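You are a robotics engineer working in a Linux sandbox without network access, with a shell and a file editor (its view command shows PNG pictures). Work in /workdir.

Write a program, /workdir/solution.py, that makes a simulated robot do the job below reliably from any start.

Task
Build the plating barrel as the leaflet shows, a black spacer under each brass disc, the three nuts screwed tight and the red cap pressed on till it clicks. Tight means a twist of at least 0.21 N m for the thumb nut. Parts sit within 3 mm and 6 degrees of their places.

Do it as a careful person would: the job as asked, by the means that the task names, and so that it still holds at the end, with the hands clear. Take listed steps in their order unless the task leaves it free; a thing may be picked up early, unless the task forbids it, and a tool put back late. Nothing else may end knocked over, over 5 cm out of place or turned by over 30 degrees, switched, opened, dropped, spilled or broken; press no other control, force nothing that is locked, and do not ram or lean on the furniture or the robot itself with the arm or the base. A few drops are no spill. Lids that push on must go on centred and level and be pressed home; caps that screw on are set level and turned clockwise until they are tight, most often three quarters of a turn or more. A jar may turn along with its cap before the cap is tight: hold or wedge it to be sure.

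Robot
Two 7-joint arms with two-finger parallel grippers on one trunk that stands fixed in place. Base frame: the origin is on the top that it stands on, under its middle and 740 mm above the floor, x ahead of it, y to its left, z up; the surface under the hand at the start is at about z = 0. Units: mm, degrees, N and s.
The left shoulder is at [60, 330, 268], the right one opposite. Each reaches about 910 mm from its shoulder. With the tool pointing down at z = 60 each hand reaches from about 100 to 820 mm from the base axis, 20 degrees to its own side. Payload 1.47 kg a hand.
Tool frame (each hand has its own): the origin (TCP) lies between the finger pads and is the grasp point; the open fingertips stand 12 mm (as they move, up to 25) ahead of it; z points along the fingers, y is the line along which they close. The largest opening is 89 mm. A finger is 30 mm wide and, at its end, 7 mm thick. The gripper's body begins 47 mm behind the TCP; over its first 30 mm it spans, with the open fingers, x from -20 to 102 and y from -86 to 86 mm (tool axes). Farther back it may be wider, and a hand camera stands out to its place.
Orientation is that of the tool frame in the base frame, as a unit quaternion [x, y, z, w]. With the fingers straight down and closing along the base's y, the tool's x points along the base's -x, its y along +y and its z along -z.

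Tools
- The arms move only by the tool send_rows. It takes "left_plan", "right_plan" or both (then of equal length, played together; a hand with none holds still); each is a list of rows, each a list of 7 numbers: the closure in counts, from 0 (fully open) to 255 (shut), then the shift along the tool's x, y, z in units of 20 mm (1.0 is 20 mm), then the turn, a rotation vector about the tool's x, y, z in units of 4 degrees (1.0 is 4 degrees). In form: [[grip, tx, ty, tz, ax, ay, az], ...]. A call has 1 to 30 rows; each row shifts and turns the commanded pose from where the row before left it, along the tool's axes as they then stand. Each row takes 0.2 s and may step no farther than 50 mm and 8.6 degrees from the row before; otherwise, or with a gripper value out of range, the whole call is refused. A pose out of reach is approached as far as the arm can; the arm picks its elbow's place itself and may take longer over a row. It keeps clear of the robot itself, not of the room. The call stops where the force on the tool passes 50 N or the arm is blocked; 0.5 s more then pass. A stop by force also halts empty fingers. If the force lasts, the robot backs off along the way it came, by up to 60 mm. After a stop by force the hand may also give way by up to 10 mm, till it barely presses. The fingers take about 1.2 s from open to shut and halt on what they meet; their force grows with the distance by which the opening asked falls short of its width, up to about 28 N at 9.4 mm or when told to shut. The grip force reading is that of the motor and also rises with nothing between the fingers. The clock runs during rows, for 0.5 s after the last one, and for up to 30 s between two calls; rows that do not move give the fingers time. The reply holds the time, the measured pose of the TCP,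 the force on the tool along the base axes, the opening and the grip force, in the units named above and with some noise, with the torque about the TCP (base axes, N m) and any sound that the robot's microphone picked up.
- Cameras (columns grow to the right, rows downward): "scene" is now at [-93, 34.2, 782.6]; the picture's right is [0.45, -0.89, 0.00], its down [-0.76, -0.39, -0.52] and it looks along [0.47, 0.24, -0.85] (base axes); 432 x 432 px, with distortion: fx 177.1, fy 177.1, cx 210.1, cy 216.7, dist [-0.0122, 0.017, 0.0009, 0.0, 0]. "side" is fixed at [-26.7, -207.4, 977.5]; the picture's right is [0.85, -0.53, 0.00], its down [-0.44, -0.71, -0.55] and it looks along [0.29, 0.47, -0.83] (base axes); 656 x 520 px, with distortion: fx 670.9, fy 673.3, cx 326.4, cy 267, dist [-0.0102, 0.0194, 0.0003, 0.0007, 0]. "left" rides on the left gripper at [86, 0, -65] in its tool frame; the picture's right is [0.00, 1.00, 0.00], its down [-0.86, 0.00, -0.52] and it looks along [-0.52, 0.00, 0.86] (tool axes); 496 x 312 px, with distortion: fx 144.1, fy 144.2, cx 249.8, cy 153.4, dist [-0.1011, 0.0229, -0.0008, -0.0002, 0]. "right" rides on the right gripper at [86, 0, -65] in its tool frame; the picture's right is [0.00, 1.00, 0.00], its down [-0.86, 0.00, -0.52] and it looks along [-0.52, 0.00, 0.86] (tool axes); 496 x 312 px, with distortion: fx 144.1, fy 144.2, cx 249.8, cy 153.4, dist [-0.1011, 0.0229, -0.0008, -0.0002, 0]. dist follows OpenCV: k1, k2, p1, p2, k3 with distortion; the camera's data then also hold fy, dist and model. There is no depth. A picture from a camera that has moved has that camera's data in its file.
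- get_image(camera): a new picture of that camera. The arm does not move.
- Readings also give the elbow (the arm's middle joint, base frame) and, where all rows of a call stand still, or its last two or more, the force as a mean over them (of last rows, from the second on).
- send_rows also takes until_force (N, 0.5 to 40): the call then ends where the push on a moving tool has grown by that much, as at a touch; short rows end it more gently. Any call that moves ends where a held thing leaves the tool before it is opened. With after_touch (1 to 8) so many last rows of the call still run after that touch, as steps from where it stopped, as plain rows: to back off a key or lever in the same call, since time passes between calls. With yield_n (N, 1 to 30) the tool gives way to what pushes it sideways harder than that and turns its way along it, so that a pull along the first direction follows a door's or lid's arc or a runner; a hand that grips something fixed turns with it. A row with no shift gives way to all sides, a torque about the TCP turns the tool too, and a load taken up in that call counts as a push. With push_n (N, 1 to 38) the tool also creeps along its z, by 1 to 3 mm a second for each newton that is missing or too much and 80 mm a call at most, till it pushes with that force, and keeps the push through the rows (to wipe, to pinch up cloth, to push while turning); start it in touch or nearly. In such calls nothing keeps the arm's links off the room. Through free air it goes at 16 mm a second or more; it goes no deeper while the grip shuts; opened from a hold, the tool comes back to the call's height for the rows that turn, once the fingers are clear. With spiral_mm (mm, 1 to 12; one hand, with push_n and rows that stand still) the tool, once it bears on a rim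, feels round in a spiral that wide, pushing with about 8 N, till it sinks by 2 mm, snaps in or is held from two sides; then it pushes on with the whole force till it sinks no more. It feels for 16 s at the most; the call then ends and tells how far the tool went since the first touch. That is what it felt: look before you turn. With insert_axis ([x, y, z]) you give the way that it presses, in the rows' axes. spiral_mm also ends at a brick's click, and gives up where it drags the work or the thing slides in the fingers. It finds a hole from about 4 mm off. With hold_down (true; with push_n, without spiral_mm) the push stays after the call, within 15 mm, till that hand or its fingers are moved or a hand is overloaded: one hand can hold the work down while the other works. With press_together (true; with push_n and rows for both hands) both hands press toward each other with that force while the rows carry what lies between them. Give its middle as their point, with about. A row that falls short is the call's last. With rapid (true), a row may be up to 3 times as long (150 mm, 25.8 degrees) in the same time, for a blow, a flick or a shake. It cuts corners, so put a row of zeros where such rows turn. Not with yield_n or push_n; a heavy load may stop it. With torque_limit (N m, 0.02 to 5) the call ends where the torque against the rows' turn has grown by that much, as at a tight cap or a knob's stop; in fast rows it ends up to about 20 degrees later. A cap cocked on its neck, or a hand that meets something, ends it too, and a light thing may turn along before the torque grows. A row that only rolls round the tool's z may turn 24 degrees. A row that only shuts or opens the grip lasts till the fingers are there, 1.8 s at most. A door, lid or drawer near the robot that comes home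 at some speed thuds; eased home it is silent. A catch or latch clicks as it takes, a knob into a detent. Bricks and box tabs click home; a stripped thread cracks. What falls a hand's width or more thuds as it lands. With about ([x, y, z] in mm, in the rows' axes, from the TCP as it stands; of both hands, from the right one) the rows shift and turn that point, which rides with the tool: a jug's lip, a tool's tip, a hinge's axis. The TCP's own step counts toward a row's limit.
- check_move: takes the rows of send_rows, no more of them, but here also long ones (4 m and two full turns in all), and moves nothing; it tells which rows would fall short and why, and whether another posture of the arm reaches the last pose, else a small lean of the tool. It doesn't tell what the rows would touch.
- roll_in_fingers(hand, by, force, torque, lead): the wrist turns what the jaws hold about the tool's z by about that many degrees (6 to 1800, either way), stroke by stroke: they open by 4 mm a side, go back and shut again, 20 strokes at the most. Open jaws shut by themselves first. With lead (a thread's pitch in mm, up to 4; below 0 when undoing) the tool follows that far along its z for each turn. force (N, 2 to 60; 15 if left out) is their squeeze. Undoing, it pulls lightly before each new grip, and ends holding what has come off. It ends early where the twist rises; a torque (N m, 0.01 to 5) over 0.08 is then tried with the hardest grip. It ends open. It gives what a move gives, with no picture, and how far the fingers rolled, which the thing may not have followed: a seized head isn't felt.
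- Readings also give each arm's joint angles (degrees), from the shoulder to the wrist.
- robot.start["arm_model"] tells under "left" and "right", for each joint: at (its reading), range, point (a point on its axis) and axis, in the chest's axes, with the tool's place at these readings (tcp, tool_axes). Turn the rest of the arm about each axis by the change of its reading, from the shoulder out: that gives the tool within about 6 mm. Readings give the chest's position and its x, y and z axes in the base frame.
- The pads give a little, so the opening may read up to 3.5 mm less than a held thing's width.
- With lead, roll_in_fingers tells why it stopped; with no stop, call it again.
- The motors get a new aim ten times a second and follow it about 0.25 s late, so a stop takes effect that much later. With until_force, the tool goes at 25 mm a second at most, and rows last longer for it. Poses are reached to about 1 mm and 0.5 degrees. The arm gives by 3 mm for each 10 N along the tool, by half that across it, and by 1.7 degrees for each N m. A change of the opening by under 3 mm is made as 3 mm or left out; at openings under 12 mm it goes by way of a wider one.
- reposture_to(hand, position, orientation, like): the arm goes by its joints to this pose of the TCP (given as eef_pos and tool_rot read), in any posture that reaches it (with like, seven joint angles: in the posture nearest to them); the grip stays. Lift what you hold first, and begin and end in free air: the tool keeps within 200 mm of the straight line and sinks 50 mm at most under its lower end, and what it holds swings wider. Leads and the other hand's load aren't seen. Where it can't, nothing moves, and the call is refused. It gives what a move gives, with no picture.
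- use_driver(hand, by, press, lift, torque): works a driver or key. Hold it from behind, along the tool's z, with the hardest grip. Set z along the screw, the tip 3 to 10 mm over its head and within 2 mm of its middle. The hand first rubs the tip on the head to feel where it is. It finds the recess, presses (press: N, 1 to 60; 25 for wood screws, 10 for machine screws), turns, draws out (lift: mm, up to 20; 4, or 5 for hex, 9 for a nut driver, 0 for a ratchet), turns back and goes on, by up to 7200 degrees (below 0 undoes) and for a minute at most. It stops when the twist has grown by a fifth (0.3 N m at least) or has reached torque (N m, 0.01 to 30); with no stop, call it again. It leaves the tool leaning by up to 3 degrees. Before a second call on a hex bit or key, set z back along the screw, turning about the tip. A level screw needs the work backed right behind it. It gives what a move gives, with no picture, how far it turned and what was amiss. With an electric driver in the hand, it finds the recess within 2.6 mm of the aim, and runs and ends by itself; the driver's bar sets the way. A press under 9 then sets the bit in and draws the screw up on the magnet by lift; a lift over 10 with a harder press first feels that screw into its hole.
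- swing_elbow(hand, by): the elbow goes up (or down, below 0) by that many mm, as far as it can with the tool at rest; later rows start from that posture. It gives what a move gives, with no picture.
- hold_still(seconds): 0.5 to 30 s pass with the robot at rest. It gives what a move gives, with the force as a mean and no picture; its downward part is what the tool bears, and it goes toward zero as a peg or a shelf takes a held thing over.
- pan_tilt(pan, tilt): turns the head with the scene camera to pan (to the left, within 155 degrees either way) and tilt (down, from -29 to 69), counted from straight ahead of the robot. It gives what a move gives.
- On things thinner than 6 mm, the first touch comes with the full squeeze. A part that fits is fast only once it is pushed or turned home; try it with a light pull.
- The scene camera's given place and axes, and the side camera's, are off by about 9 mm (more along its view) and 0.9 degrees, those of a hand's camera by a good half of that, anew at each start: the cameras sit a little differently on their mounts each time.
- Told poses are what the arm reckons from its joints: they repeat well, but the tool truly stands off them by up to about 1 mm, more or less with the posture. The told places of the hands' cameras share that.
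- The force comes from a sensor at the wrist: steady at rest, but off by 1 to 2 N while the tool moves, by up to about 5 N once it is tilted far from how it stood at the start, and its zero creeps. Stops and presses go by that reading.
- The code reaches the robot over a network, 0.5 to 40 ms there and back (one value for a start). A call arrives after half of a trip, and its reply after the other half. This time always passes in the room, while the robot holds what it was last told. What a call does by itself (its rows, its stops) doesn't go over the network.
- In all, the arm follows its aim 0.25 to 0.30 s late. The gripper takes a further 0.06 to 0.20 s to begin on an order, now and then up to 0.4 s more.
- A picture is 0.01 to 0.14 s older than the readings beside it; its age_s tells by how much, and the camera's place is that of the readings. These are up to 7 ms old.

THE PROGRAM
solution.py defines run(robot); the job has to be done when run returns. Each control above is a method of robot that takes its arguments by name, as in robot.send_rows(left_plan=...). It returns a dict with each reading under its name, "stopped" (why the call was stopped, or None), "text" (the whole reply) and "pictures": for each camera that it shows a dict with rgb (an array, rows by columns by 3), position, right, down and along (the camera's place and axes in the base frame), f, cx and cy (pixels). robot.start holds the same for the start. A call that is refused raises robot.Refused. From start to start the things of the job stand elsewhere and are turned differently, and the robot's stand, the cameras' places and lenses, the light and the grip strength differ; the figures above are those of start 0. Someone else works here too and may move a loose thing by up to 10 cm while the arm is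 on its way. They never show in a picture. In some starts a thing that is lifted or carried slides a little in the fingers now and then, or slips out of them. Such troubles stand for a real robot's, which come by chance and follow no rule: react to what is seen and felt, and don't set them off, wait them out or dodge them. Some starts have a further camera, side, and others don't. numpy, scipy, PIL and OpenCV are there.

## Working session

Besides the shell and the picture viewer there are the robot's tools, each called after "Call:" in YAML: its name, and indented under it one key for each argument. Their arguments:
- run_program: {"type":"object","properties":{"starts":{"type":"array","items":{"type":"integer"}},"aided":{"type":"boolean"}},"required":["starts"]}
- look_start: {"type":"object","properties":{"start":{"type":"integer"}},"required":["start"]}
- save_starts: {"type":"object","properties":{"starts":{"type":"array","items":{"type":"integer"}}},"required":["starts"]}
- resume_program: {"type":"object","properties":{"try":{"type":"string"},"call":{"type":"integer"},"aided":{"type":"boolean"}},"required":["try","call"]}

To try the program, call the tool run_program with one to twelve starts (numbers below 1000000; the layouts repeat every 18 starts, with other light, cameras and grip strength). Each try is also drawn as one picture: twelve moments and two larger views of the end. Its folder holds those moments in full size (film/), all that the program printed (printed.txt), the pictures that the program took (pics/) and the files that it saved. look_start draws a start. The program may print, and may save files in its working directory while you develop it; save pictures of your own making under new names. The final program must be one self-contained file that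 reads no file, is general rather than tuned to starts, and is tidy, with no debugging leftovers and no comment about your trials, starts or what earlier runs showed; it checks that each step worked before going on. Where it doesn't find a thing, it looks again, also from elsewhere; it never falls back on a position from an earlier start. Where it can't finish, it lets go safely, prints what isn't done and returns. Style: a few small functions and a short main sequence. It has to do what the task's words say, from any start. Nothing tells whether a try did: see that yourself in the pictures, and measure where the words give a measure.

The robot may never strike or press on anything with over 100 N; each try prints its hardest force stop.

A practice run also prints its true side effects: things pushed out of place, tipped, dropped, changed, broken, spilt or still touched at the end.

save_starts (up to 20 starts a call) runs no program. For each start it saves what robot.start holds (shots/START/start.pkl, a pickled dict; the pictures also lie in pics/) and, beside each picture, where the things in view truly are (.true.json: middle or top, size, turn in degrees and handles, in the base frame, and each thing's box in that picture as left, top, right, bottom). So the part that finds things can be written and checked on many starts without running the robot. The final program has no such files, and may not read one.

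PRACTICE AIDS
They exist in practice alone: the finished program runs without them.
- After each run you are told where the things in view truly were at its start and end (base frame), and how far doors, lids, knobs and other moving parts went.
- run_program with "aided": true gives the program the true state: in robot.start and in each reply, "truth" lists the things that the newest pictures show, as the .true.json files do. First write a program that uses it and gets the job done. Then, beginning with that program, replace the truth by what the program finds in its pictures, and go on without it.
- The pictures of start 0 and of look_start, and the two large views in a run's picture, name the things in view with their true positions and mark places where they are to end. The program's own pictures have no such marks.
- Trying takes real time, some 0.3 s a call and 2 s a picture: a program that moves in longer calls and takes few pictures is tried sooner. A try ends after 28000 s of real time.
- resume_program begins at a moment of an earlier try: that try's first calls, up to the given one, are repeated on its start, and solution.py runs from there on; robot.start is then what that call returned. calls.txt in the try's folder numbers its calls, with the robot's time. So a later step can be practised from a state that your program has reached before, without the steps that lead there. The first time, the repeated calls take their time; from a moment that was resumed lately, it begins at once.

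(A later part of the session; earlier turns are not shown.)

```bash
cd /workdir && cat src/30_picture.py src/35_shapes.py
```

```text
LIGHT, YELLOW, BLUE, RED, WARM = np.array(
    [[1 / 3, 1 / 3, 1 / 3], [-0.4, 1.4, -1], [-1, 0, 1], [1, -1.5, 0.5], [1, 0, -1]], np.float32)


class Picture:
    """A hand camera's picture: its colours are scaled so that the bench's grey is (1, 1, 1)."""

    def __init__(self, arm, data):
        self.arm, self.data = arm, data
        self.told = Rotation.from_matrix(np.array([data["right"], data["down"], data["along"]]).T).as_matrix()
        colours = np.log(cv2.GaussianBlur(np.asarray(data["rgb"], np.float32), (0, 0), 0.6) + 6)
        some = colours[::3, ::3].reshape(-1, 3)
        grey = np.median(some - some.mean(1, keepdims=True), 0)
        some = colours[:170:2, 100:400:2].reshape(-1, 3)
        for _ in range(3):
            grey = np.median(some[np.argsort(np.ptp(some - grey, axis=1))[:len(some) // 4]], 0)
        self.colours = np.exp(colours - grey)

    def camera(self):
        """The camera's place and axes, corrected by what is known of its mount."""
        return self.data["position"] + self.told @ self.arm.mount[:3], self.told @ turn(self.arm.mount[3:])

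    def project(self, points):
        eye, axes = self.camera()
        seen = (points - eye) @ axes
        x, y = (np.clip(seen[..., i] / np.maximum(seen[..., 2], 1), -4, 4) for i in (0, 1))
        k1, k2, p1, p2, k3 = self.data["dist"]
        r2 = x * x + y * y
        gain = 1 + r2 * (k1 + r2 * (k2 + r2 * k3))
        column = self.data["cx"] + self.data["f"] * (x * gain + 2 * p1 * x * y + p2 * (r2 + 2 * x * x))
        row = self.data["cy"] + self.data["fy"] * (y * gain + 2 * p2 * x * y + p1 * (r2 + 2 * y * y))
        return np.stack([column, row], -1) - 0.5

    def sample(self, pixels, channel, rows=182):
        """A colour channel at these pixels; NaN outside the picture and where the fingers begin."""
        grid = pixels.reshape(-1, pixels.shape[-2], 2).astype(np.float32)
        image = self.colours[:rows] @ channel
        if channel is WARM:  # wooden things are told by their hue, even in shadow
            image /= np.sqrt(self.colours[:rows] @ LIGHT)
        return cv2.remap(image, grid, None, cv2.INTER_CUBIC, borderValue=np.nan).reshape(pixels.shape[:-1])


def ring(radius, z, sign, foot=None, centre=(0, 0)):
    """Edge points, as rows of: x, y, z, outward bearing, sign of the inside's contrast, z of the wall's foot."""
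    angles = np.linspace(0, 360, int(np.clip(2.5 * radius, 16, 72)), endpoint=False)
    return np.array([[*(centre + radius * unit(a)[:2]), z, a, sign, z if foot is None else foot] for a in angles])


def arc(radius, z, sign):
    """The part of a ring's edge points that faces along x."""
    return np.array([[*radius * unit(a)[:2], z, a, sign, z] for a in np.linspace(-50, 50, 9)])


def side(start, end, z, sign, count, foot=None):
    """Edge points along a line that has the inside on its left."""
    start, end = np.array(start, float), np.array(end, float)
    return np.array([[*(start + (end - start) * (i + 1) / (count + 1)), z, bearing(end - start) - 90, sign,
                      z if foot is None else foot] for i in range(count)])


def placed(shape, pose):
    """Edge points turned by pose[3] and moved to pose[:3]."""
    shape = shape + [0, 0, 0, pose[3], 0, pose[2]]
    shape[:, :3] = shape[:, :3] @ turn(pose[3] * UP).T + pose[:3]
    return shape


def outline(picture, shape, pose):
    """Where the edge points lie in the picture, and the outward normals there."""
    shape = placed(shape, pose)
    facing = np.sum((picture.camera()[0] - shape[:, :3]) * unit(shape[:, 3]), 1) > 0
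    points = np.c_[shape[:, :2], np.where(facing, shape[:, 5], shape[:, 2])]
    pixels = picture.project(points)
    along = picture.project(points + unit(shape[:, 3] + 90) / 10) - pixels
    return pixels, np.c_[-along[:, 1], along[:, 0]] / (flat(along)[:, None] + 1e-9)


def contrast(step, shape):
    return np.nan_to_num(np.where(shape[:, 4] == 0, abs(step), step * shape[:, 4]))


def search(pictures, shape, channel, pose, reach, yaws=(0,)):
    """The pose within `reach` mm, at one of the turns, whose outline meets the most contrast; and that contrast."""
    steps = np.linspace(-reach, reach, 2 * min(reach, 12) + 1)
    shifts = np.stack(np.meshgrid(steps, steps, 0, 0), -1).reshape(-1, 4)
    scores = np.zeros((len(yaws), len(shifts)))
    for picture in pictures:
        for score, yaw in zip(scores, yaws):
            start = pose + [0, 0, 0, yaw]
            pixels, normals = outline(picture, shape, start)
            rates = np.array([outline(picture, shape, start + shift)[0] - pixels for shift in np.eye(4)[:2]])
            pixels = pixels + np.einsum("si,ipk->spk", shifts[:, :2], np.clip(rates, -3, 3))
            step = picture.sample(pixels - normals, channel) - picture.sample(pixels + normals, channel)
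            score += np.tanh(contrast(step, shape) / 0.2).mean(1) / len(pictures)
    yaw, shift = np.unravel_index(scores.argmax(), scores.shape)
    return pose + shifts[shift] + [0, 0, 0, yaws[yaw]], scores.max()


def scan(picture, shape, channel, pose, way, reach):
    """How far along a direction the outline meets the most contrast, the nearer the likelier; and that contrast."""
    shifts, scores = np.arange(-reach, reach + 0.1, 0.2), []
    for shift in shifts:
        pixels, normals = outline(picture, shape, pose + [*shift * way, 0])
        inside, outside = (picture.sample(pixels + half * normals, channel, 230) for half in (-0.7, 0.7))
        scores.append(contrast(inside - outside, shape).mean() / (1 + abs(shift) / 15))
    return shifts[np.argmax(scores)], max(scores)


def edges(picture, shape, channel, pose, reach):
    """The strongest edge near each outline point: its pixel, the normal there and a weight."""
    pixels, normals = outline(picture, shape, pose)
    steps = np.arange(-reach - 0.5, reach + 0.51, 0.125)
    profile = picture.sample(pixels + steps[:, None, None] * normals, channel)
    slope = contrast(profile[:-8] - profile[8:], shape)
    best = slope.argmax(0)
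    weight = np.clip(slope.max(0) / 0.06, 0, 1) * (best > 0) * (best < len(slope) - 1)
    return pixels + steps[4 + best, None] * normals, normals, weight


def misfit(pictures, shape, pose, found):
    return np.concatenate([weight * np.sum((outline(picture, shape, pose)[0] - pixels) * normals, 1)
                           for picture, (pixels, normals, weight) in zip(pictures, found)])


def fit(pictures, shape, channel, pose, free=(0, 1)):
    """Refine the free entries of a pose (x, y, z, yaw) by the edges; also the share of the outline that agrees."""
    basis = np.eye(4)[list(free)]
    for reach in (2.5, 2, 1.5):
        found = [edges(picture, shape, channel, pose, reach) for picture in pictures]
        change = least_squares(lambda x: np.r_[misfit(pictures, shape, pose + x @ basis, found), x / 50],
                               np.zeros(len(basis)), loss="cauchy", f_scale=0.4, xtol=1e-3, ftol=1e-4).x
        pose = pose + change @ basis
    weights = np.concatenate([weight for _, _, weight in found])
    return pose, np.mean(weights * (abs(misfit(pictures, shape, pose, found)) < 0.7))


def calibrate(arm, pictures, shape, pose):
    """Find how the hand's camera sits on its mount from several pictures of the wheel; gives the wheel's pose."""
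    poses = [fit([picture], shape, LIGHT, search([picture], shape, LIGHT, pose, 14, (-4, 0, 4))[0], (0, 1, 3))[0]
             for picture in pictures]
    for reach in (2.5, 2, 1.5, 1.5):
        found = [edges(picture, shape, LIGHT, start, reach) for picture, start in zip(pictures, poses)]

        def residuals(x):
            arm.mount = x[3:]
            return np.r_[misfit(pictures, shape, np.insert(x[:3], 2, 0), found), x[3:6] / 8, x[6:]]

        best = least_squares(residuals, np.r_[np.delete(pose, 2), arm.mount], loss="soft_l1" if reach > 2 else "cauchy",
                             f_scale=0.4, xtol=1e-4, ftol=1e-4).x
        arm.mount, pose = best[3:], np.insert(best[:3], 2, 0)
        poses = [pose] * len(pictures)
    return pose
def box(length, width, z, sign, foot=None):
    corners = np.array([[1, 1], [-1, 1], [-1, -1], [1, -1], [1, 1]]) * [length / 2, width / 2]
    return np.vstack([side(a, b, z, sign, int(max(2, flat(b - a) / 7)), foot) for a, b in zip(corners, corners[1:])])


def copies(shape, angles):
    return np.vstack([placed(shape, np.array([0, 0, 0, angle])) for angle in angles])


def slot(filled):
    """The tops of the two half posts beside the wheel's slot on the x axis, and of a panel between them."""
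    corners = [(45.4, 26.2), (45.4, 19), (48.4, 19), (48.4, 25.7), (56, 25.7), (56, 19.2), (58.5, 19.2), (58.5, 33.8)]
    half = np.vstack([side(a, b, 107.5, sign, count) for a, b, sign, count
                      in zip(corners, corners[1:], (0, 0, 1, 1, 1, 0, 0), (3, 1, 2, 3, 2, 1, 5))])
    if filled:
        half = np.vstack([half[half[:, 4] == 0], side((54.4, 0), (54.4, 20), 106, 1, 3), side((49.6, 20), (49.6, 0), 106, 1, 3)])
    return np.vstack([half, half * [1, -1, 1, -1, 1, 1]])


def wheel_shape(filled=()):
    return np.vstack([copies(slot(angle in filled), [angle]) for angle in SLOTS] + [ring(80.5, 16, -1)])


SLOTS, STUDS, RACK_SLOTS = range(30, 360, 60), range(0, 360, 120), range(-85, 86, 34)
ROD_HOLE = (-84, 62, 9)
LEANS = (0, 20, -20, 35, -35, 50, -50, -60)
HUB = np.vstack([ring(15, 26, 1), ring(5.5, 26, -1), ring(5.5, 26, -1)])
PLATE = np.vstack([ring(76, 10, -1, 0)[::2], ring(19, 24, 1)[::2], ring(10, 24, -1)])
PANEL = box(48, 5, 90, 1)

# solids: half length, half width, rounding, top; tips: height of the fingertips in a grip; lip: its edge as seen in a grip
Kind = namedtuple("Kind", "solids shape channel width tips lip period leans", defaults=(None, LIGHT, 0, 0, None, 15, LEANS))
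KINDS = {
    "mast": Kind([(0, 0, 52, 900)]),
    "base": Kind([(0, 0, 72, 300)]),
    "leaflet": Kind([(0, 215, 0, 275)], np.vstack([side((0, 210), (0, -210), 3, 1, 40), side((0, -210), (14, -210), 3, 1, 4),
                                                   side((14, 210), (0, 210), 3, 1, 4)])),
    "tray": Kind([(115, 95, 0, 18)], box(230, 190, 18, 1), WARM),
    "rack": Kind([(35, 108, 0, 30)], box(70, 216, 30, 1), WARM, period=180),
    "wheel": Kind([(0, 0, 81, 16), (0, 0, 68, 131), (0, 0, 10, 160)], np.vstack([wheel_shape(), HUB]), period=120),
    "plate": Kind([(0, 0, 76, 10), (0, 0, 19, 24)], np.vstack([PLATE, copies(ring(5, 10, -1, centre=(61.5, 0)), STUDS)]),
                  LIGHT, 37.5, 11.5, arc(76, 10, -1), 120, (0,)),
    "panel": Kind([(24, 2.5, 0, 90)], PANEL, LIGHT, 4.8, 76, side((23.5, -2), (23.5, 2), 0, 1, 3), 180,
                  (0, 20, -20, 30, -30)),
    "rod": Kind([(0, 0, 12, 14), (0, 0, 5, 131)], np.vstack([ring(4.5, 130, 1), ring(12, 13, 1, 10)]), RED, 10, 104,
                arc(11.5, 10, 1), 15, (0,)),
    "spacer": Kind([(0, 0, 9, 16)], ring(9, 16, -1, 0), LIGHT, 18, 2.5, arc(8.3, 0, -1)),
    "disc": Kind([(0, 0, 18, 8)], np.vstack([ring(18, 8, 1, 0), ring(5.5, 8, -1)]), YELLOW, 36, 1, arc(17.3, 0, 1)),
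    "nut": Kind([(0, 0, 15, 16)], np.vstack([ring(14.3, 16, 1, 5), ring(4, 16, -1)]), BLUE, 29.6, 3.5,
                np.vstack([arc(14, 5, 1), ring(4, 15.5, -1)])),
    "bush": Kind([(0, 0, 16, 22)], np.vstack([ring(16, 22, 1, 12), ring(5.5, 22, -1)]), LIGHT, 32, 14, arc(9, 0, 1)),
    "cap": Kind([(0, 0, 9.5, 20)], ring(9.5, 20, 1, 0), RED, 18.8, 7, arc(9, 0, 1)),
}


class Thing:
    """Something on the bench, with the pose (x, y, z, yaw) of its foot."""

    def __init__(self, name, pose):
        self.name, self.kind, self.pose = name, KINDS[name], np.array(pose, float)
        self.shape, self.solids = self.kind.shape, self.kind.solids

    def at(self, x, y, z=0, yaw=0):
        """A pose given in the thing's own frame."""
        return self.pose + [*(turn(self.pose[3] * UP) @ [x, y, z]), yaw]

    def distance(self, points):
        local = (points - self.pose[:3]) @ turn(self.pose[3] * UP)
        if self.name == "leaflet":  # it leans back by 30 degrees on a stand
            local[..., 0] = np.minimum(local[..., 0] * 0.866 - local[..., 2] * 0.5, 0)
        return np.min([np.hypot(np.maximum(flat(np.maximum(abs(local[..., :2]) - [x, y], 0)) - rounding, 0),
                                np.maximum(local[..., 2] - top, 0)) for x, y, rounding, top in self.solids], 0)
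```

```bash
cd /workdir && cat src/40_bench.py src/50_plan.py
```

```text
GRID = np.stack(np.meshgrid(np.arange(-100, 660, 2), np.arange(-760, 900, 2), indexing="ij"), -1).astype(np.float32)
GROUND = np.dstack([GRID, 0 * GRID[..., 0]])
OVERVIEW = {  # bearing and distance from the shoulder, and turn of the camera
    "left": ((45, 330, 0), (0, 320, 0), (-45, 380, 0), (-50, 520, 130), (-40, 260, 130), (40, 260, 130)),
    "right": ((0, 320, 0), (45, 380, 0), (35, 420, 130), (50, 260, 130))}


def edge_field(pictures, z, channel, soft=0.08):
    """The edges at height z seen from above, averaged over the pictures: what lies at other heights blurs away."""
    total, weights = np.zeros(GRID.shape, np.float32), np.full(GRID.shape[:2], 0.2, np.float32)
    for picture in pictures:
        eye = picture.camera()[0]
        weight = np.clip(1.6 - flat(GRID - eye[:2]) / eye[2], 0, 1)
        left, top, width, height = cv2.boundingRect(np.uint8(weight > 0))
        part = np.s_[top:top + height, left:left + width]
        pixels = picture.project(GROUND[part] + z * UP).astype(np.float32)
        view = cv2.remap(np.log(picture.colours[:182]) @ channel, pixels, None, cv2.INTER_LINEAR, borderValue=np.nan)
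        slope = np.dstack(np.gradient(cv2.GaussianBlur(view, (3, 3), 0)))
        weight = weight[part] * np.isfinite(flat(slope))
        total[part] += np.nan_to_num(slope * (weight / np.hypot(flat(slope), soft))[..., None])
        weights[part] += weight
    return total / weights[..., None]


def match(field, shape, yaws=(0,)):
    """For each place on the bench, how well the shape fits there, and its best turn."""
    scores = []
    for yaw in yaws:
        turned = placed(shape, np.array([0, 0, 0, yaw]))
        cells = np.rint(turned[:, :2] / 2).astype(int)
        half = abs(cells).max()
        kernel = np.zeros((2 * half + 1, 2 * half + 1, 2), np.float32)
        np.add.at(kernel, tuple((cells + half).T), -unit(turned[:, 3])[:, :2] * turned[:, 4:5] / len(shape))
        scores.append(sum(cv2.filter2D(field[..., i], -1, kernel[..., i], borderType=cv2.BORDER_CONSTANT) for i in (0, 1)))
    return np.max(scores, 0), np.array(yaws)[np.argmax(scores, 0)]


def peaks(scores, yaws, count, apart):
    """The best poses (x, y, 0, yaw), each with its score."""
    found = []
    for _ in range(count):
        cell = np.unravel_index(scores.argmax(), scores.shape)
        found.append((np.array([*GRID[cell], 0, yaws[cell]], float), scores[cell]))
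        scores = np.where(flat(GRID - GRID[cell]) < apart, -1, scores)
    return found


def clearance(points, things):
    return np.min([thing.distance(points) for thing in things], 0)


def nearest_views(pictures, pose, count):
    return sorted(pictures, key=lambda picture: flat(picture.project(pose[:3]) - [248, 95]))[:count]


def spot_slate(pictures, name, shape, allowed=True):
    """The wheel or the end plate: the slate-coloured disc whose details fit best; and its score."""
    scores, yaws = match(edge_field(pictures, 12, WARM + LIGHT / 3, 0.04), np.vstack([ring(78, 0, -1), ring(82, 0, -1)]))
    pose, score = max((search([picture], shape, LIGHT, pose, 18, range(0, 120, 4))
                       for pose, _ in peaks(np.where(allowed, scores, -1), yaws, 3, 100)
                       for picture in nearest_views(pictures, pose, 2)), key=lambda found: found[1])
    return Thing(name, pose), score


def turned_to_stud(pictures, pose):
    """Of the wheel's two poses, the one with a bright stud on its x axis."""
    wheel = Thing("wheel", pose)
    feet = np.array([wheel.at(*61.5 * unit(angle)[:2], 109)[:3] for angle in range(0, 360, 60)])
    light = np.array([picture.sample(picture.project(feet), LIGHT) for picture in pictures])
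    return wheel.at(0, 0, 0, 60 * (np.nanmean(light[:, 1::2]) > np.nanmean(light[:, ::2])))


def spot(pictures, name, z, allowed=True, count=1, yaws=(0,)):
    """The likeliest things of a kind with their feet at height z, each with its score."""
    kind = KINDS[name]
    field = edge_field(pictures, z + kind.shape[:, [2, 5]].mean(), kind.channel)
    scores, turns = match(field, kind.shape, yaws)
    return [(Thing(name, pose + [0, 0, z, 0]), score)
            for pose, score in peaks(np.where(allowed, scores, -1), turns, count, max(25, 1.5 * flat(kind.shape).max()))]


def spot_rack(pictures, allowed=True):
    """The rack, by its wood and the row of panels in it."""
    row = np.vstack([placed(PANEL, [0, y, 0, 0]) for y in RACK_SLOTS])
    wood, tops = edge_field(pictures, 30, WARM), edge_field(pictures, 98, LIGHT)
    yaws = np.arange(0, 180, 3)
    scores = np.array([match(wood, KINDS["rack"].shape, [yaw])[0] + match(tops, row, [yaw])[0] for yaw in yaws])
    pose, score = peaks(np.where(allowed, scores.max(0) / 2, -1), yaws[scores.argmax(0)], 1, 1)[0]
    return Thing("rack", pose), score


class Bench:
    """The two arms and all that is known to stand in their way."""

    def __init__(self, robot):
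        self.arms = [Arm(robot, "left"), Arm(robot, "right")]
        self.things = [Thing("mast", [0, 0, 0, 0])] + [Thing("base", [*arm.shoulder[:2], 0, 0]) for arm in self.arms]
        self.working, self.hold, self.plan, self.failed = self.arms[1], None, None, []

    def named(self, name):
        return [thing for thing in self.things if thing.name == name]

    def other(self, arm):
        return self.arms[arm is self.arms[0]]

    def use(self, arm):
        if arm is not self.working and not self.working.park():
            raise Trouble(f"the {self.working.side} arm cannot get out of the way")
        self.working = arm

    def free(self, room):
        """The grid cells that are so far from every known thing."""
        return clearance(GROUND, self.things) > room

    def overview(self):
        pictures = []
        for arm in self.arms:
            self.use(arm)
            arm.rise()
            for direction, radius, roll in OVERVIEW[arm.side]:
                if arm.fly(at_height(arm.shoulder + radius * unit(direction), TRAVEL), pointing(direction + roll)):
                    pictures.append(arm.look())
        return pictures

    def circle(self, arm, centre):
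        """Pictures of the wheel from all round."""
        self.use(arm)
        arm.rise()
        pictures, away = [], unit(bearing(centre - self.other(arm).shoulder))
        for roll, z, back in ((135, 200, 40), (45, 200, 40), (0, 250, 86), (-45, 200, 40), (-135, 200, 40)):
            for shift in (0, 50, 100):
                heading = bearing(centre - arm.shoulder) + roll
                out = centre - back * unit(heading) + shift * away - arm.shoulder
                pos = at_height(arm.shoulder + unit(bearing(out)) * np.clip(flat(out), 180, 660), z)
                if arm.fly(pos, pointing(heading)):
                    pictures.append(arm.look())
                    break
        arm.rise()
        return pictures

    def add(self, name, found, least, count=1):
        things = [thing for thing, score in sorted(found, key=lambda one: -one[1])[:count] if score > least]
        if len(things) < count:
            raise Trouble(f"not found: {name}")
        self.things += things
        return things[0]

    def survey(self):
        """Find everything, and calibrate the hand cameras on the wheel."""
        del self.things[3:]
        pictures = self.overview()
        self.wheel = self.add("wheel", [spot_slate(pictures, "wheel", KINDS["wheel"].shape)], 0.25)
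        for arm in self.arms[::-1]:
            close = self.circle(arm, self.wheel.pose[:3])
            self.wheel.pose = turned_to_stud(close, calibrate(arm, close, self.wheel.shape, self.wheel.pose))
            pictures += close
        self.home = self.wheel.pose[:3].copy()
        self.find_furnishings(pictures)
        for name, count in (("nut", 3), ("disc", 3), ("bush", 1), ("spacer", 3)):
            self.add(name, self.spot_parts(pictures, name, count), 0.3, count)

    def find_furnishings(self, pictures):
        tray = self.add("tray", spot(pictures, "tray", 0, self.free(60), yaws=range(0, 180, 3)), 0.3)
        rack = self.add("rack", [spot_rack(pictures, self.free(20))], 0.2)
        self.add("plate", [spot_slate(pictures, "plate", KINDS["plate"].shape, self.free(60))], 0.2)
        self.things += [Thing("panel", rack.at(0, y, 8)) for y in RACK_SLOTS]
        self.things += [leaflet for leaflet, score in spot(pictures, "leaflet", 0, self.free(15) & (GRID[..., 0] > 300), 2,
                                                           range(-25, 26)) if score > 0.38]
        cap = spot(pictures, "cap", 18, self.on(tray))[0][0]
        tray.pose[3] += 180 * ((cap.pose - tray.pose)[:3] @ unit(tray.pose[3] + 90) < 0)
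        self.things += [Thing("rod", tray.at(*ROD_HOLE)), Thing("cap", tray.at(28, 62, 18))]

    def views(self, centre):
        """Pictures of a place from several sides, and then, if more are asked for, of the whole bench."""
        arm, pictures = self.working, []
        arm.rise()
        for roll in (-100, 0, 100):
            heading = bearing(centre - arm.shoulder) + roll
            out = centre - 30 * unit(heading) - arm.shoulder
            if arm.fly(at_height(arm.shoulder + unit(bearing(out)) * np.clip(flat(out), 220, 600), TRAVEL), pointing(heading)):
                pictures.append(arm.look())
        if pictures:
            yield pictures, flat(GRID - centre[:2]) < 150
        yield pictures + self.overview(), True

    def find_again(self, thing):
        """Look for a thing that has been moved or dropped."""
        if thing in self.things:
            self.things.remove(thing)
        for pictures, near in self.views(thing.pose[:3]):
            if thing.name in ("rod", "panel"):
                found, score = thing, search(pictures[:3], thing.shape, thing.kind.channel, thing.pose, 3)[1]
            elif thing.name in ("wheel", "plate"):
                found, score = spot_slate(pictures, thing.name, thing.shape, near & self.free(60))
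            else:
                found, score = max(self.spot_parts(pictures, thing.name, 1, near), key=lambda one: one[1])
            if score > 0.27:
                turned = wrap(found.pose[3] - thing.pose[3], 60 if thing is self.wheel else 360)
                thing.pose = np.r_[found.pose[:3], thing.pose[3] + turned]
                return self.things.append(thing)
        raise GiveUp(f"the {thing.name} is nowhere to be seen")

    def on(self, tray):
        return tray.distance(GROUND) == 0

    def spot_parts(self, pictures, name, count, near=True):
        """Small parts of a kind, on the bench or on the tray."""
        tray = self.named("tray")[0]
        bore = flat(GRID - tray.at(-28, 62)[:2]) < 16
        others = [thing for thing in self.things if thing is not tray]
        free = near & (clearance(GROUND, others) > KINDS[name].width / 2)
        levels = [(0, ~self.on(tray)), (18, self.on(tray) & ~bore)] + [(6, bore)] * (name == "bush")
        kit = self.named("wheel") + self.named("rack") + [tray]
        return [(thing, score - clearance(thing.pose[:3], kit) / 1500)
                for z, where in levels for thing, score in spot(pictures, name, z, free & where, count + 3)]
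Plan = namedtuple("Plan", "cost arm thing heading lean")


def gripper(opening):
    """Points on the underside of the gripper and its camera, in the tool frame."""
    half = opening / 2
    fingers = [(15, half, 25), (15, half + 7, 25), (15, half + 13, 14), (15, half + 13, -22),
               (8, 52 + 0.42 * opening, -35 - 0.35 * opening), (30, 50, -85), (30, 45, -260)]
    body = [(-50, 30, -260), (-58, 18, -131), (-58, 18, -75), (-27, 45, -75), (-20, 50, -47), (20, 50, -47), (30, 45, -85),
            (55, 15, -100), (73, 15, -72), (90, 15, -62), (110, 15, -92), (50, 30, -170), (50, 30, -260)]
    fingers, body = (np.vstack([np.linspace(a, b, 2 + int(np.linalg.norm(np.subtract(a, b)) / 8))
                                for a, b in zip(corners, corners[1:])]) for corners in (fingers, body))
    return np.vstack([fingers * [x, y, 1] for x in np.linspace(-1, 1, 5) for y in (-1, 1)]
                     + [body * [1, y, 1] for y in np.linspace(-1, 1, 7)])


def grasp(thing, heading, lean=0):
    """The tool's pose with the fingers on a thing; a leaning tool holds it near the pads' lower corners."""
    rot = pointing(heading, lean)
    lowest = 25 * np.cos(np.radians(lean)) + 15 * abs(np.sin(np.radians(lean)))
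    return at_height(thing.pose[:3] - rot @ [8 * np.sign(lean), 0, 20], thing.pose[2] + thing.kind.tips + lowest), rot


def plans(bench, thing, holds=None):
    """The ways to have the fingers on a thing where it stands, or is to stand, by pairs of arm and lean; the best first."""
    body, found = gripper(thing.kind.width + 14), []
    near = [other for other in bench.things if 0.5 < other.distance(thing.pose[:3]) < 300]
    for (arm, lean), heading in product(holds or product(bench.arms, thing.kind.leans),
                                        thing.pose[3] + np.arange(0, 360, thing.kind.period)):
        pos, rot = grasp(thing, heading, lean)
        wrist, points = pos - 247 * rot[:, 2] - arm.shoulder, pos + body @ rot.T
        roll, span = wrap(heading - bearing(wrist)), np.hypot(flat(wrist) - 76, wrist[2])
        if span > 108 and flat(wrist) < 660 and abs(roll) < (170 if lean else 155) and points[body[:, 2] < -40, 2].min() > 12:
            room = min(clearance(points, near).min(), flat(points - bench.other(arm).shoulder).min() - 127)
            cost = (abs(roll) / 60 + max(0, 135 - span) / 6 + max(0, flat(wrist) - 540) / 40 + abs(lean) / 15
                    + max(0, 14 - room) / 2 + (arm is not bench.working))
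            cost += 5 * sum((plan.arm, plan.lean) == (arm, lean) and abs(wrap(plan.heading - heading)) < 35
                            and flat(plan.thing.pose - thing.pose) < 15 for plan in bench.failed)
            if room > 2:
                found.append(Plan(cost, arm, thing, heading, lean))
    return sorted(found, key=lambda plan: plan.cost)


def hover(bench, options, opening=None):
    """Fly to above the first of the plans that the arm can really get down to."""
    for plan in options[:30]:
        pos, rot = grasp(plan.thing, plan.heading, plan.lean)
        if plan.arm.posture(at_height(pos, TRAVEL), rot) is None:
            continue
        bench.use(plan.arm)
        plan.arm.rise()
        if opening:
            plan.arm.fingers(opening)
        if plan.arm.fly(at_height(pos, TRAVEL), rot) and plan.arm.can_slide(pos):
            bench.plan = plan
            return plan
    raise Trouble("neither hand can get there")


def free_spots(bench, name, start):
    """Where a part can be set down, the handiest first: in its holder if it needs one, else in a roomy place amid the kit."""
    if name == "rod":
        return [Thing(name, bench.named("tray")[0].at(*ROD_HOLE))]
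    if name == "panel":
        slots = [Thing(name, bench.named("rack")[0].at(0, y, 8)) for y in RACK_SLOTS]
        return [slot for slot in slots if all(flat(slot.pose - panel.pose) > 17 for panel in bench.named(name))]
    ys = [thing.pose[1] for thing in bench.things if thing.name in ("tray", "rack", "wheel")]
    spots = np.array([[x, y, 0] for x in range(100, 470, 15) for y in np.arange(min(ys) - 60, max(ys) + 150, 15)])
    room = np.minimum(clearance(spots, bench.things), clearance(spots, bench.named("base")) - 90)
    order = np.argsort(flat(spots - start) / 20 - np.minimum(room, KINDS[name].solids[0][2] + 45))
    return [Thing(name, [*spots[i], 0]) for i in order[:40] if room[i] > KINDS[name].solids[0][2] + 20]
```

```bash
cd /workdir && cat src/60_handle.py
```

```text
CAMERA = np.array([86, 0, -65])
FEEL = [(0, 0), (1.3, 0), (-1.3, 0), (0, 1.3), (0, -1.3), (2.6, 0), (-2.6, 0), (1.5, 1.5), (-1.5, -1.5), (1.5, -1.5),
        (-1.5, 1.5), (0, 2.6), (0, -2.6)]


class Hold:
    """A thing between the fingers, and how it sits there."""

    def __init__(self, bench, arm, thing, lean):
        self.bench, self.arm, self.thing, self.lean, self.width = bench, arm, thing, lean, float(arm.opening)
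        self.offset = (thing.pose[:3] - arm.pos) @ arm.rot * [1, 0, 1]
        self.twist = wrap(thing.pose[3] - bearing(arm.rot[:, 0]), 120) * (thing.name == "plate")
        self.sight_line = UP
        bench.things.remove(thing)
        bench.hold = self

    def pose(self):
        return np.array([*(self.arm.pos + self.arm.rot @ self.offset), bearing(self.arm.rot[:, 0]) + self.twist])

    def tool(self, pose, z):
        """The tool's pose that puts the thing's foot at height z over a pose."""
        rot = pointing(pose[3] - self.twist, self.lean)
        return at_height(pose, z) - rot @ self.offset, rot

    def lower(self, pose, z, speed, force):
        return self.arm.lower(at_height(pose, z) - self.arm.rot @ self.offset, speed, force)

    def check(self):
        if self.arm.opening < self.width - 2.5:
            self.bench.hold = None
            raise Lost(self.thing)

    def measure(self, picture):
        """See how the thing sits. The camera tells it only across its line of sight; if low, it has likely slid down."""
        kind, pose = self.thing.kind, self.pose() - [0, 0, 0, self.twist]
        lip = (placed(kind.lip, pose)[:, :3].mean(0) - self.arm.pos) @ self.arm.rot - CAMERA
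        self.sight_line = lip / lip[2]
        shift, score = scan(picture, kind.lip, kind.channel, pose, self.arm.rot[:, 0], 14)
        if score > 0.03 and (abs(shift) > 1.5 or self.thing.name == "panel"):
            self.offset[0] += shift
            if 1.5 < shift < -10 * self.sight_line[0]:
                self.offset -= self.sight_line * shift / self.sight_line[0]

    def touches(self, z):
        """The thing's foot has met something at this height: that settles where on the line of sight it is."""
        if 1.5 < abs(self.pose()[2] - z) < 12:
            self.offset += self.sight_line * (self.pose()[2] - z)

    def release(self):
        self.arm.fingers(max(14, self.width + 9))
        self.bench.hold = None
        self.arm.slide(self.arm.pos + 20 * UP, step=10)


def locate(thing, pictures, reach=14):
    """Bring a thing's pose up to date from pictures that should show it."""
    turning = thing.kind.period > 15
    pose = search(pictures, thing.shape, thing.kind.channel, thing.pose, reach, (-4, -2, 0, 2, 4) if turning else (0,))[0]
    pose, support = fit(pictures, thing.shape, thing.kind.channel, pose, (0, 1, 3) if turning else (0, 1))
    if support < 0.2:
        raise Lost(thing)
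    thing.pose = pose


def locate_panel(bench, panel, picture):
    """Seen edge on, a panel's ends are unclear: its place along the slot is taken from the rack."""
    rack = bench.named("rack")[0]
    slots = [(other.pose - rack.pose)[:3] @ unit(rack.pose[3] + 90) for other in bench.named("panel")]
    rack.shape = box(70, 216, 30, 1, 0)
    locate(rack, [picture], 10)
    for other, y in zip(bench.named("panel"), slots):
        other.pose = rack.at(0, RACK_SLOTS[np.argmin(abs(y - RACK_SLOTS))], 8)
    shift, score = scan(picture, PANEL, LIGHT, panel.pose, unit(panel.pose[3] + 90), 4)
    if score < 0.04:
        raise Lost(panel)
    panel.pose = panel.at(0, shift)


def pick(bench, options):
    _, arm, thing, heading, lean = hover(bench, options, options and options[0].thing.kind.width + 14)
    arm.slide(grasp(thing, heading, lean)[0] + 55 * UP, step=30)
    turned = thing.pose[3]
    if thing.name == "panel":
        locate_panel(bench, thing, arm.look())
    else:
        locate(thing, [arm.look()])
    pos, rot = grasp(thing, heading + thing.pose[3] - turned, lean)
    arm.slide(pos + 30 * UP, rot, step=10)
    if arm.lower(pos):
        arm.fingers(0)
        if abs(arm.opening - thing.kind.width) < 2:
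            hold = Hold(bench, arm, thing, lean)
            arm.slide(arm.pos + 30 * UP, step=8)
            arm.rise()
            return hold.check()
        arm.fingers(thing.kind.width + 14)
    arm.slide(arm.pos + 30 * UP, step=10)
    raise Lost(thing)


def set_aside(bench, holds=None):
    """Stand the held part somewhere, so that it can be taken again with one of these holds."""
    hold = bench.hold
    plan = hover(bench, [plan for spot in free_spots(bench, hold.thing.name, hold.arm.pos) if plans(bench, spot, holds)
                         for plan in plans(bench, spot, [(hold.arm, hold.lean)])[:2]])
    hold.check()
    hold.thing.pose = np.r_[plan.thing.pose[:3], plan.heading + hold.twist]
    seat(hold, enter(hold, hold.thing.pose, {"panel": 30, "rod": 18}.get(hold.thing.name, 15)))
    bench.things.append(hold.thing)


def routes(bench, goal):
    """The ways to pick up a part for this place, the best first; and the holds that can set it there, with their costs."""
    leans = goal.kind.leans if goal.name == "panel" else (0,)
    holds = {(plan.arm, plan.lean): plan.cost for plan in plans(bench, goal, product(bench.arms, leans))[::-1]}
    options = [plan._replace(cost=plan.cost + holds.get((plan.arm, plan.lean), min(holds.values()) + 12))
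               for thing in bench.named(goal.name) if holds for plan in plans(bench, thing)]
    return sorted(options, key=lambda plan: plan.cost), holds


def roomier(bench, name, place):
    """The place within 45 mm of where the wheel first stood at which a part is easiest to bring."""
    wheel, start, found = bench.wheel, bench.wheel.pose, []
    others = [thing for thing in bench.things if thing is not wheel]
    for radius, angle in product((44, 30), range(0, 360, 30)):
        wheel.pose = np.r_[bench.home + radius * unit(angle), start[3]]
        if clearance(np.linspace(start, wheel.pose, 4)[1:, :3], others).min() > 84:
            found += [(plan.cost, wheel.pose) for plan in routes(bench, Thing(name, wheel.at(*place)))[0][:1]]
    wheel.pose = start
    if not found:
        raise Trouble(f"there is no way to bring the {name}")
    return min(found, key=lambda one: one[0])[1]


def make_room(bench, name, place):
    """Draw the wheel a little aside by its rod."""
    target = roomier(bench, name, place)
    _, arm, rod, heading, _ = hover(bench, plans(bench, Thing("rod", bench.wheel.at(0, 0, 32))), 30)
    arm.slide(at_height(arm.pos, 215), step=30)
    locate(bench.wheel, [arm.look()])
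    rod.pose = bench.wheel.at(0, 0, 32)
    arm.slide(grasp(rod, heading)[0] + 25 * UP, step=10)
    if arm.lower(grasp(rod, heading)[0]):
        arm.fingers(0)
        arm.slide(at_height(target, arm.pos[2]), step=3, until_force=8)
        arm.fingers(30)
        bench.wheel.pose[:2] = arm.pos[:2]
    bench.find_again(bench.wheel)


def fetch(bench, name, place):
    """Get a part into a hand and above its place (x, y, z, yaw) on the wheel; gives the place as the hand is turned."""
    if not bench.hold and not routes(bench, Thing(name, bench.wheel.at(*place)))[0]:
        make_room(bench, name, place)
    goal = Thing(name, bench.wheel.at(*place))
    options, holds = routes(bench, goal)
    if not bench.hold:
        pick(bench, options)
    if (bench.hold.arm, bench.hold.lean) not in holds:
        set_aside(bench, holds)
        pick(bench, plans(bench, bench.things[-1], holds))
    inward = (bench.wheel.pose - goal.pose)[:3]  # the camera sees most from over the wheel's middle
    plan = hover(bench, sorted(plans(bench, goal, [(bench.hold.arm, bench.hold.lean)]),
                               key=lambda plan: plan.cost - inward @ unit(plan.heading) / 10))
    bench.hold.check()
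    return (*place[:3], plan.heading - bench.wheel.pose[3])


def sight(bench, place, z):
    """Come down to height z over the place; see where exactly it is, and how the part sits in the fingers."""
    hold = bench.hold
    hold.arm.slide(at_height(hold.arm.pos, z), step=30)
    hold.check()
    picture = hold.arm.look()
    if hold.thing.name != "plate":
        locate(bench.wheel, [picture])
    hold.measure(picture)
    return bench.wheel.at(*place)


def enter(hold, pose, rim, depth=6):
    """Bring the thing's foot in, at least so deep below a rim at that height, feeling about for the way in."""
    hold.arm.slide(*hold.tool(pose, min(rim + 15, hold.pose()[2])), step=20)
    for shift in FEEL:
        aim = pose + [*(hold.arm.rot @ [*shift, 0]), 0]
        if hold.lower(aim, rim + 2.5, 15, 4):
            hold.lower(aim, rim - depth - 3, 7, 4)
        hold.check()
        if hold.pose()[2] < rim - depth:
            return aim
        hold.touches(rim)
        hold.arm.slide(hold.arm.pos + 5 * UP, step=5)
    raise Trouble(f"the {hold.thing.name} will not go in")


def seat(hold, pose, play=10):
    """Lower the thing to its pose and let go."""
    if hold.lower(pose, pose[2] + 4, 25, 8):
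        hold.lower(pose, pose[2] - 0.5, 7, 5)
    hold.check()
    if hold.pose()[2] > pose[2] + play:
        raise Trouble(f"the {hold.thing.name} will not go home")
    hold.release()


def shows(picture, thing):
    pose, score = search([picture], thing.shape, thing.kind.channel, thing.pose, 2)
    return score + fit([picture], thing.shape, thing.kind.channel, pose, (2,))[1] > 0.7


def confirm(bench, name, place):
    """Look whether the part just let go of sits in its place on the wheel; if in doubt, look again from all round."""
    arm = bench.working
    arm.rise(215)
    if not shows(arm.look(), Thing(name, bench.wheel.at(*place))):
        bench.find_again(bench.wheel)
        part = Thing(name, bench.wheel.at(*place))
        if not any(shows(picture, part) for picture in bench.circle(arm, bench.wheel.pose[:3])):
            raise Lost(part)
```

```bash
cd /workdir && cat src/70_steps.py src/90_main.py
```

```text
PITCH = 1.25
TIGHT = 0.26  # N m, with a margin over the 0.21 asked for


def fit_rod(bench):
    place = fetch(bench, "rod", (0, 0, 16, 0))
    bench.hold.arm.slide(*bench.hold.tool(sight(bench, place, TRAVEL), 150))
    seat(bench.hold, enter(bench.hold, sight(bench, place, 190), 26))
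    bench.wheel.shape = wheel_shape()
    confirm(bench, "rod", place)


def thread(bench, name, z):
    """Slip a spacer or a disc over the rod, as far down as the hand can follow it; it slides the rest of the way."""
    place = fetch(bench, name, (0, 0, max(z, 78.5), 0))
    seat(bench.hold, enter(bench.hold, sight(bench, place, 220), 147))
    confirm(bench, name, (0, 0, z, 0))


def fit_panel(bench, angle):
    place = fetch(bench, "panel", (*52 * unit(angle)[:2], 16, angle + 90))
    seat(bench.hold, enter(bench.hold, sight(bench, place, 255), 107.5))
    bench.wheel.shape = wheel_shape(SLOTS[:SLOTS.index(angle) + 1])
    confirm(bench, "panel", place)


def fit_plate(bench):
    """The plate hides the wheel from the hand that holds it, so that hand looks at the wheel first."""
    goal = Thing("plate", bench.wheel.at(0, 0, 107.5))
    if not bench.hold:
        options, holds = routes(bench, goal)
        arm = hover(bench, sorted(plans(bench, goal, holds), key=lambda plan: plan.arm is not options[0].arm)).arm
        arm.slide(at_height(arm.pos, 200), step=30)
        locate(bench.wheel, [arm.look()])
    place = fetch(bench, "plate", (0, 0, 107.5, 0))
    seat(bench.hold, enter(bench.hold, sight(bench, place, 200), 131), 4)
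    bench.wheel.shape = np.vstack([placed(PLATE, [0, 0, 107.5, 0]), copies(ring(3.5, 130, 1, 117.5, (61.5, 0)), STUDS)])
    bench.wheel.solids = bench.wheel.solids + [(0, 0, 76, 135)]
    confirm(bench, "plate", place)


def sweep(bench, arm, pose):
    """The widest clockwise turn that the hand has room for at a nut: its first heading and its angle."""
    middle = bearing(pose[:3] - arm.shoulder)
    rolls = np.sort([wrap(plan.heading - middle) for plan in plans(bench, Thing("nut", pose), [(arm, 0)])])
    rolls = max(np.split(rolls, np.flatnonzero(np.diff(rolls) > 16) + 1), key=len)
    return middle + rolls[-1], rolls[-1] - rolls[0]


def tighten(arm, rest):
    """Turn slowly and bear down, so that the barrel cannot turn along; gives the twist that the nut has taken."""
    arm.send([[arm.grip, 0, 0, 0, 0, 0, 0]] * 4, push_n=6)
    twists = [0]
    while len(twists) < 7 and min(twists[-2:]) < TIGHT:
        arm.roll(12, 2, push_n=6)
        twists.append(arm.torque[2] - rest)
    return min(twists[-2:])


def screw(bench, hold, pose):
    """Spin the nut down its stud, stroke by stroke, till it bears on the plate; then turn it tight."""
    arm, top, turned, seated = hold.arm, hold.arm.pos[2], 0, False
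    first, angle = sweep(bench, arm, pose)
    while turned < 3600:
        if seated:
            twist = tighten(arm, rest)
            if twist >= TIGHT:
                return
            seated = twist > 0.1
        else:
            room = angle / 2 - wrap(first - bearing(arm.rot[:, 0]) - angle / 2)
            stroke, step = (min(room, 240), 8) if turned + room > 1900 else (room, 24)
            seated = arm.roll(stroke, step, push_n=3, torque_limit=0.1)["stopped"] and turned > 900
        arm.fingers(40)
        back = angle / 2 + wrap(first - bearing(arm.rot[:, 0]) - angle / 2)
        turned += back if turned else stroke
        arm.roll(-back)
        arm.slide(at_height(pose, top - min(turned * PITCH / 360, 5)), pointing(first), step=5)
        rest = arm.torque[2]
        arm.fingers(0)
        hold.check()
    raise GiveUp("the nut does not get tight")


def fit_nut(bench, angle):
    place = fetch(bench, "nut", (*61.5 * unit(angle)[:2], 117.5, 0))
    hold = bench.hold
    pose = enter(hold, sight(bench, place, 215), 129.5, 2.8)
    try:
        screw(bench, hold, pose)
    finally:
        hold.release()
    hold.arm.rise(215)
    hold.arm.fly(hold.arm.pos, pointing(pose[3]))
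    confirm(bench, "nut", place)


def fit_bush(bench):
    place = fetch(bench, "bush", (0, 0, 119.5, 0))
    seat(bench.hold, enter(bench.hold, enter(bench.hold, sight(bench, place, 225), 147), 131))
    confirm(bench, "bush", place)


def fit_cap(bench):
    """Push the cap on; if it has not clicked by then, press on its top with the shut fingers."""
    place = fetch(bench, "cap", (0, 0, 142, 0))
    hold, arm = bench.hold, bench.hold.arm
    arm.heard = ""
    pose = enter(hold, sight(bench, place, 225), 147, 2.8)
    hold.lower(pose, 134, 7, 15)
    hold.release()
    if "snap" not in arm.heard:
        arm.fingers(0)
        arm.lower(at_height(pose, 175), 7, 30)
    if "snap" not in arm.heard:
        raise GiveUp("the cap does not click")
    confirm(bench, "cap", place)
def persist(bench, step, *details):
    """Do a step. After a mishap, find what has gone astray or put down what is held, and try again another way."""
    mishap = None
    for _ in range(6):
        try:
            if isinstance(mishap, Lost):
                bench.find_again(mishap.thing)
            elif mishap and bench.hold:
                set_aside(bench)
            return step(bench, *details)
        except Trouble as trouble:
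            print(f"Trouble: {trouble}.")
            bench.failed += [bench.plan] if bench.plan else []
            mishap = trouble
    raise GiveUp(mishap)


def let_go(bench):
    """Put down what is held: in a free place, or else on whatever is below."""
    with suppress(Trouble):
        set_aside(bench)
    if bench.hold:
        with suppress(Trouble):
            bench.hold.lower(bench.hold.pose(), 0, 25, 4)
        bench.hold.release()


def run(robot):
    steps = [("finding the parts", Bench.survey), ("rod", fit_rod)]
    for layer in range(3):
        steps += [(f"spacer {layer + 1}", thread, "spacer", 30 + 24 * layer), (f"disc {layer + 1}", thread, "disc", 46 + 24 * layer)]
    steps += [(f"panel {count}", fit_panel, angle) for count, angle in enumerate(SLOTS, 1)] + [("end plate", fit_plate)]
    steps += [(f"nut {count}", fit_nut, angle) for count, angle in enumerate(STUDS, 1)]
    steps += [("bush", fit_bush), ("cap", fit_cap)]
    bench = Bench(robot)
    try:
        while steps:
            persist(bench, *steps[0][1:])
            steps.pop(0)
        print("The plating barrel is built.")
    except (GiveUp, robot.Refused) as reason:
        print(f"Stopped because {reason}. Not done: {', '.join(step[0] for step in steps)}.")
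        if bench.hold:
            let_go(bench)
    bench.working.park()
```

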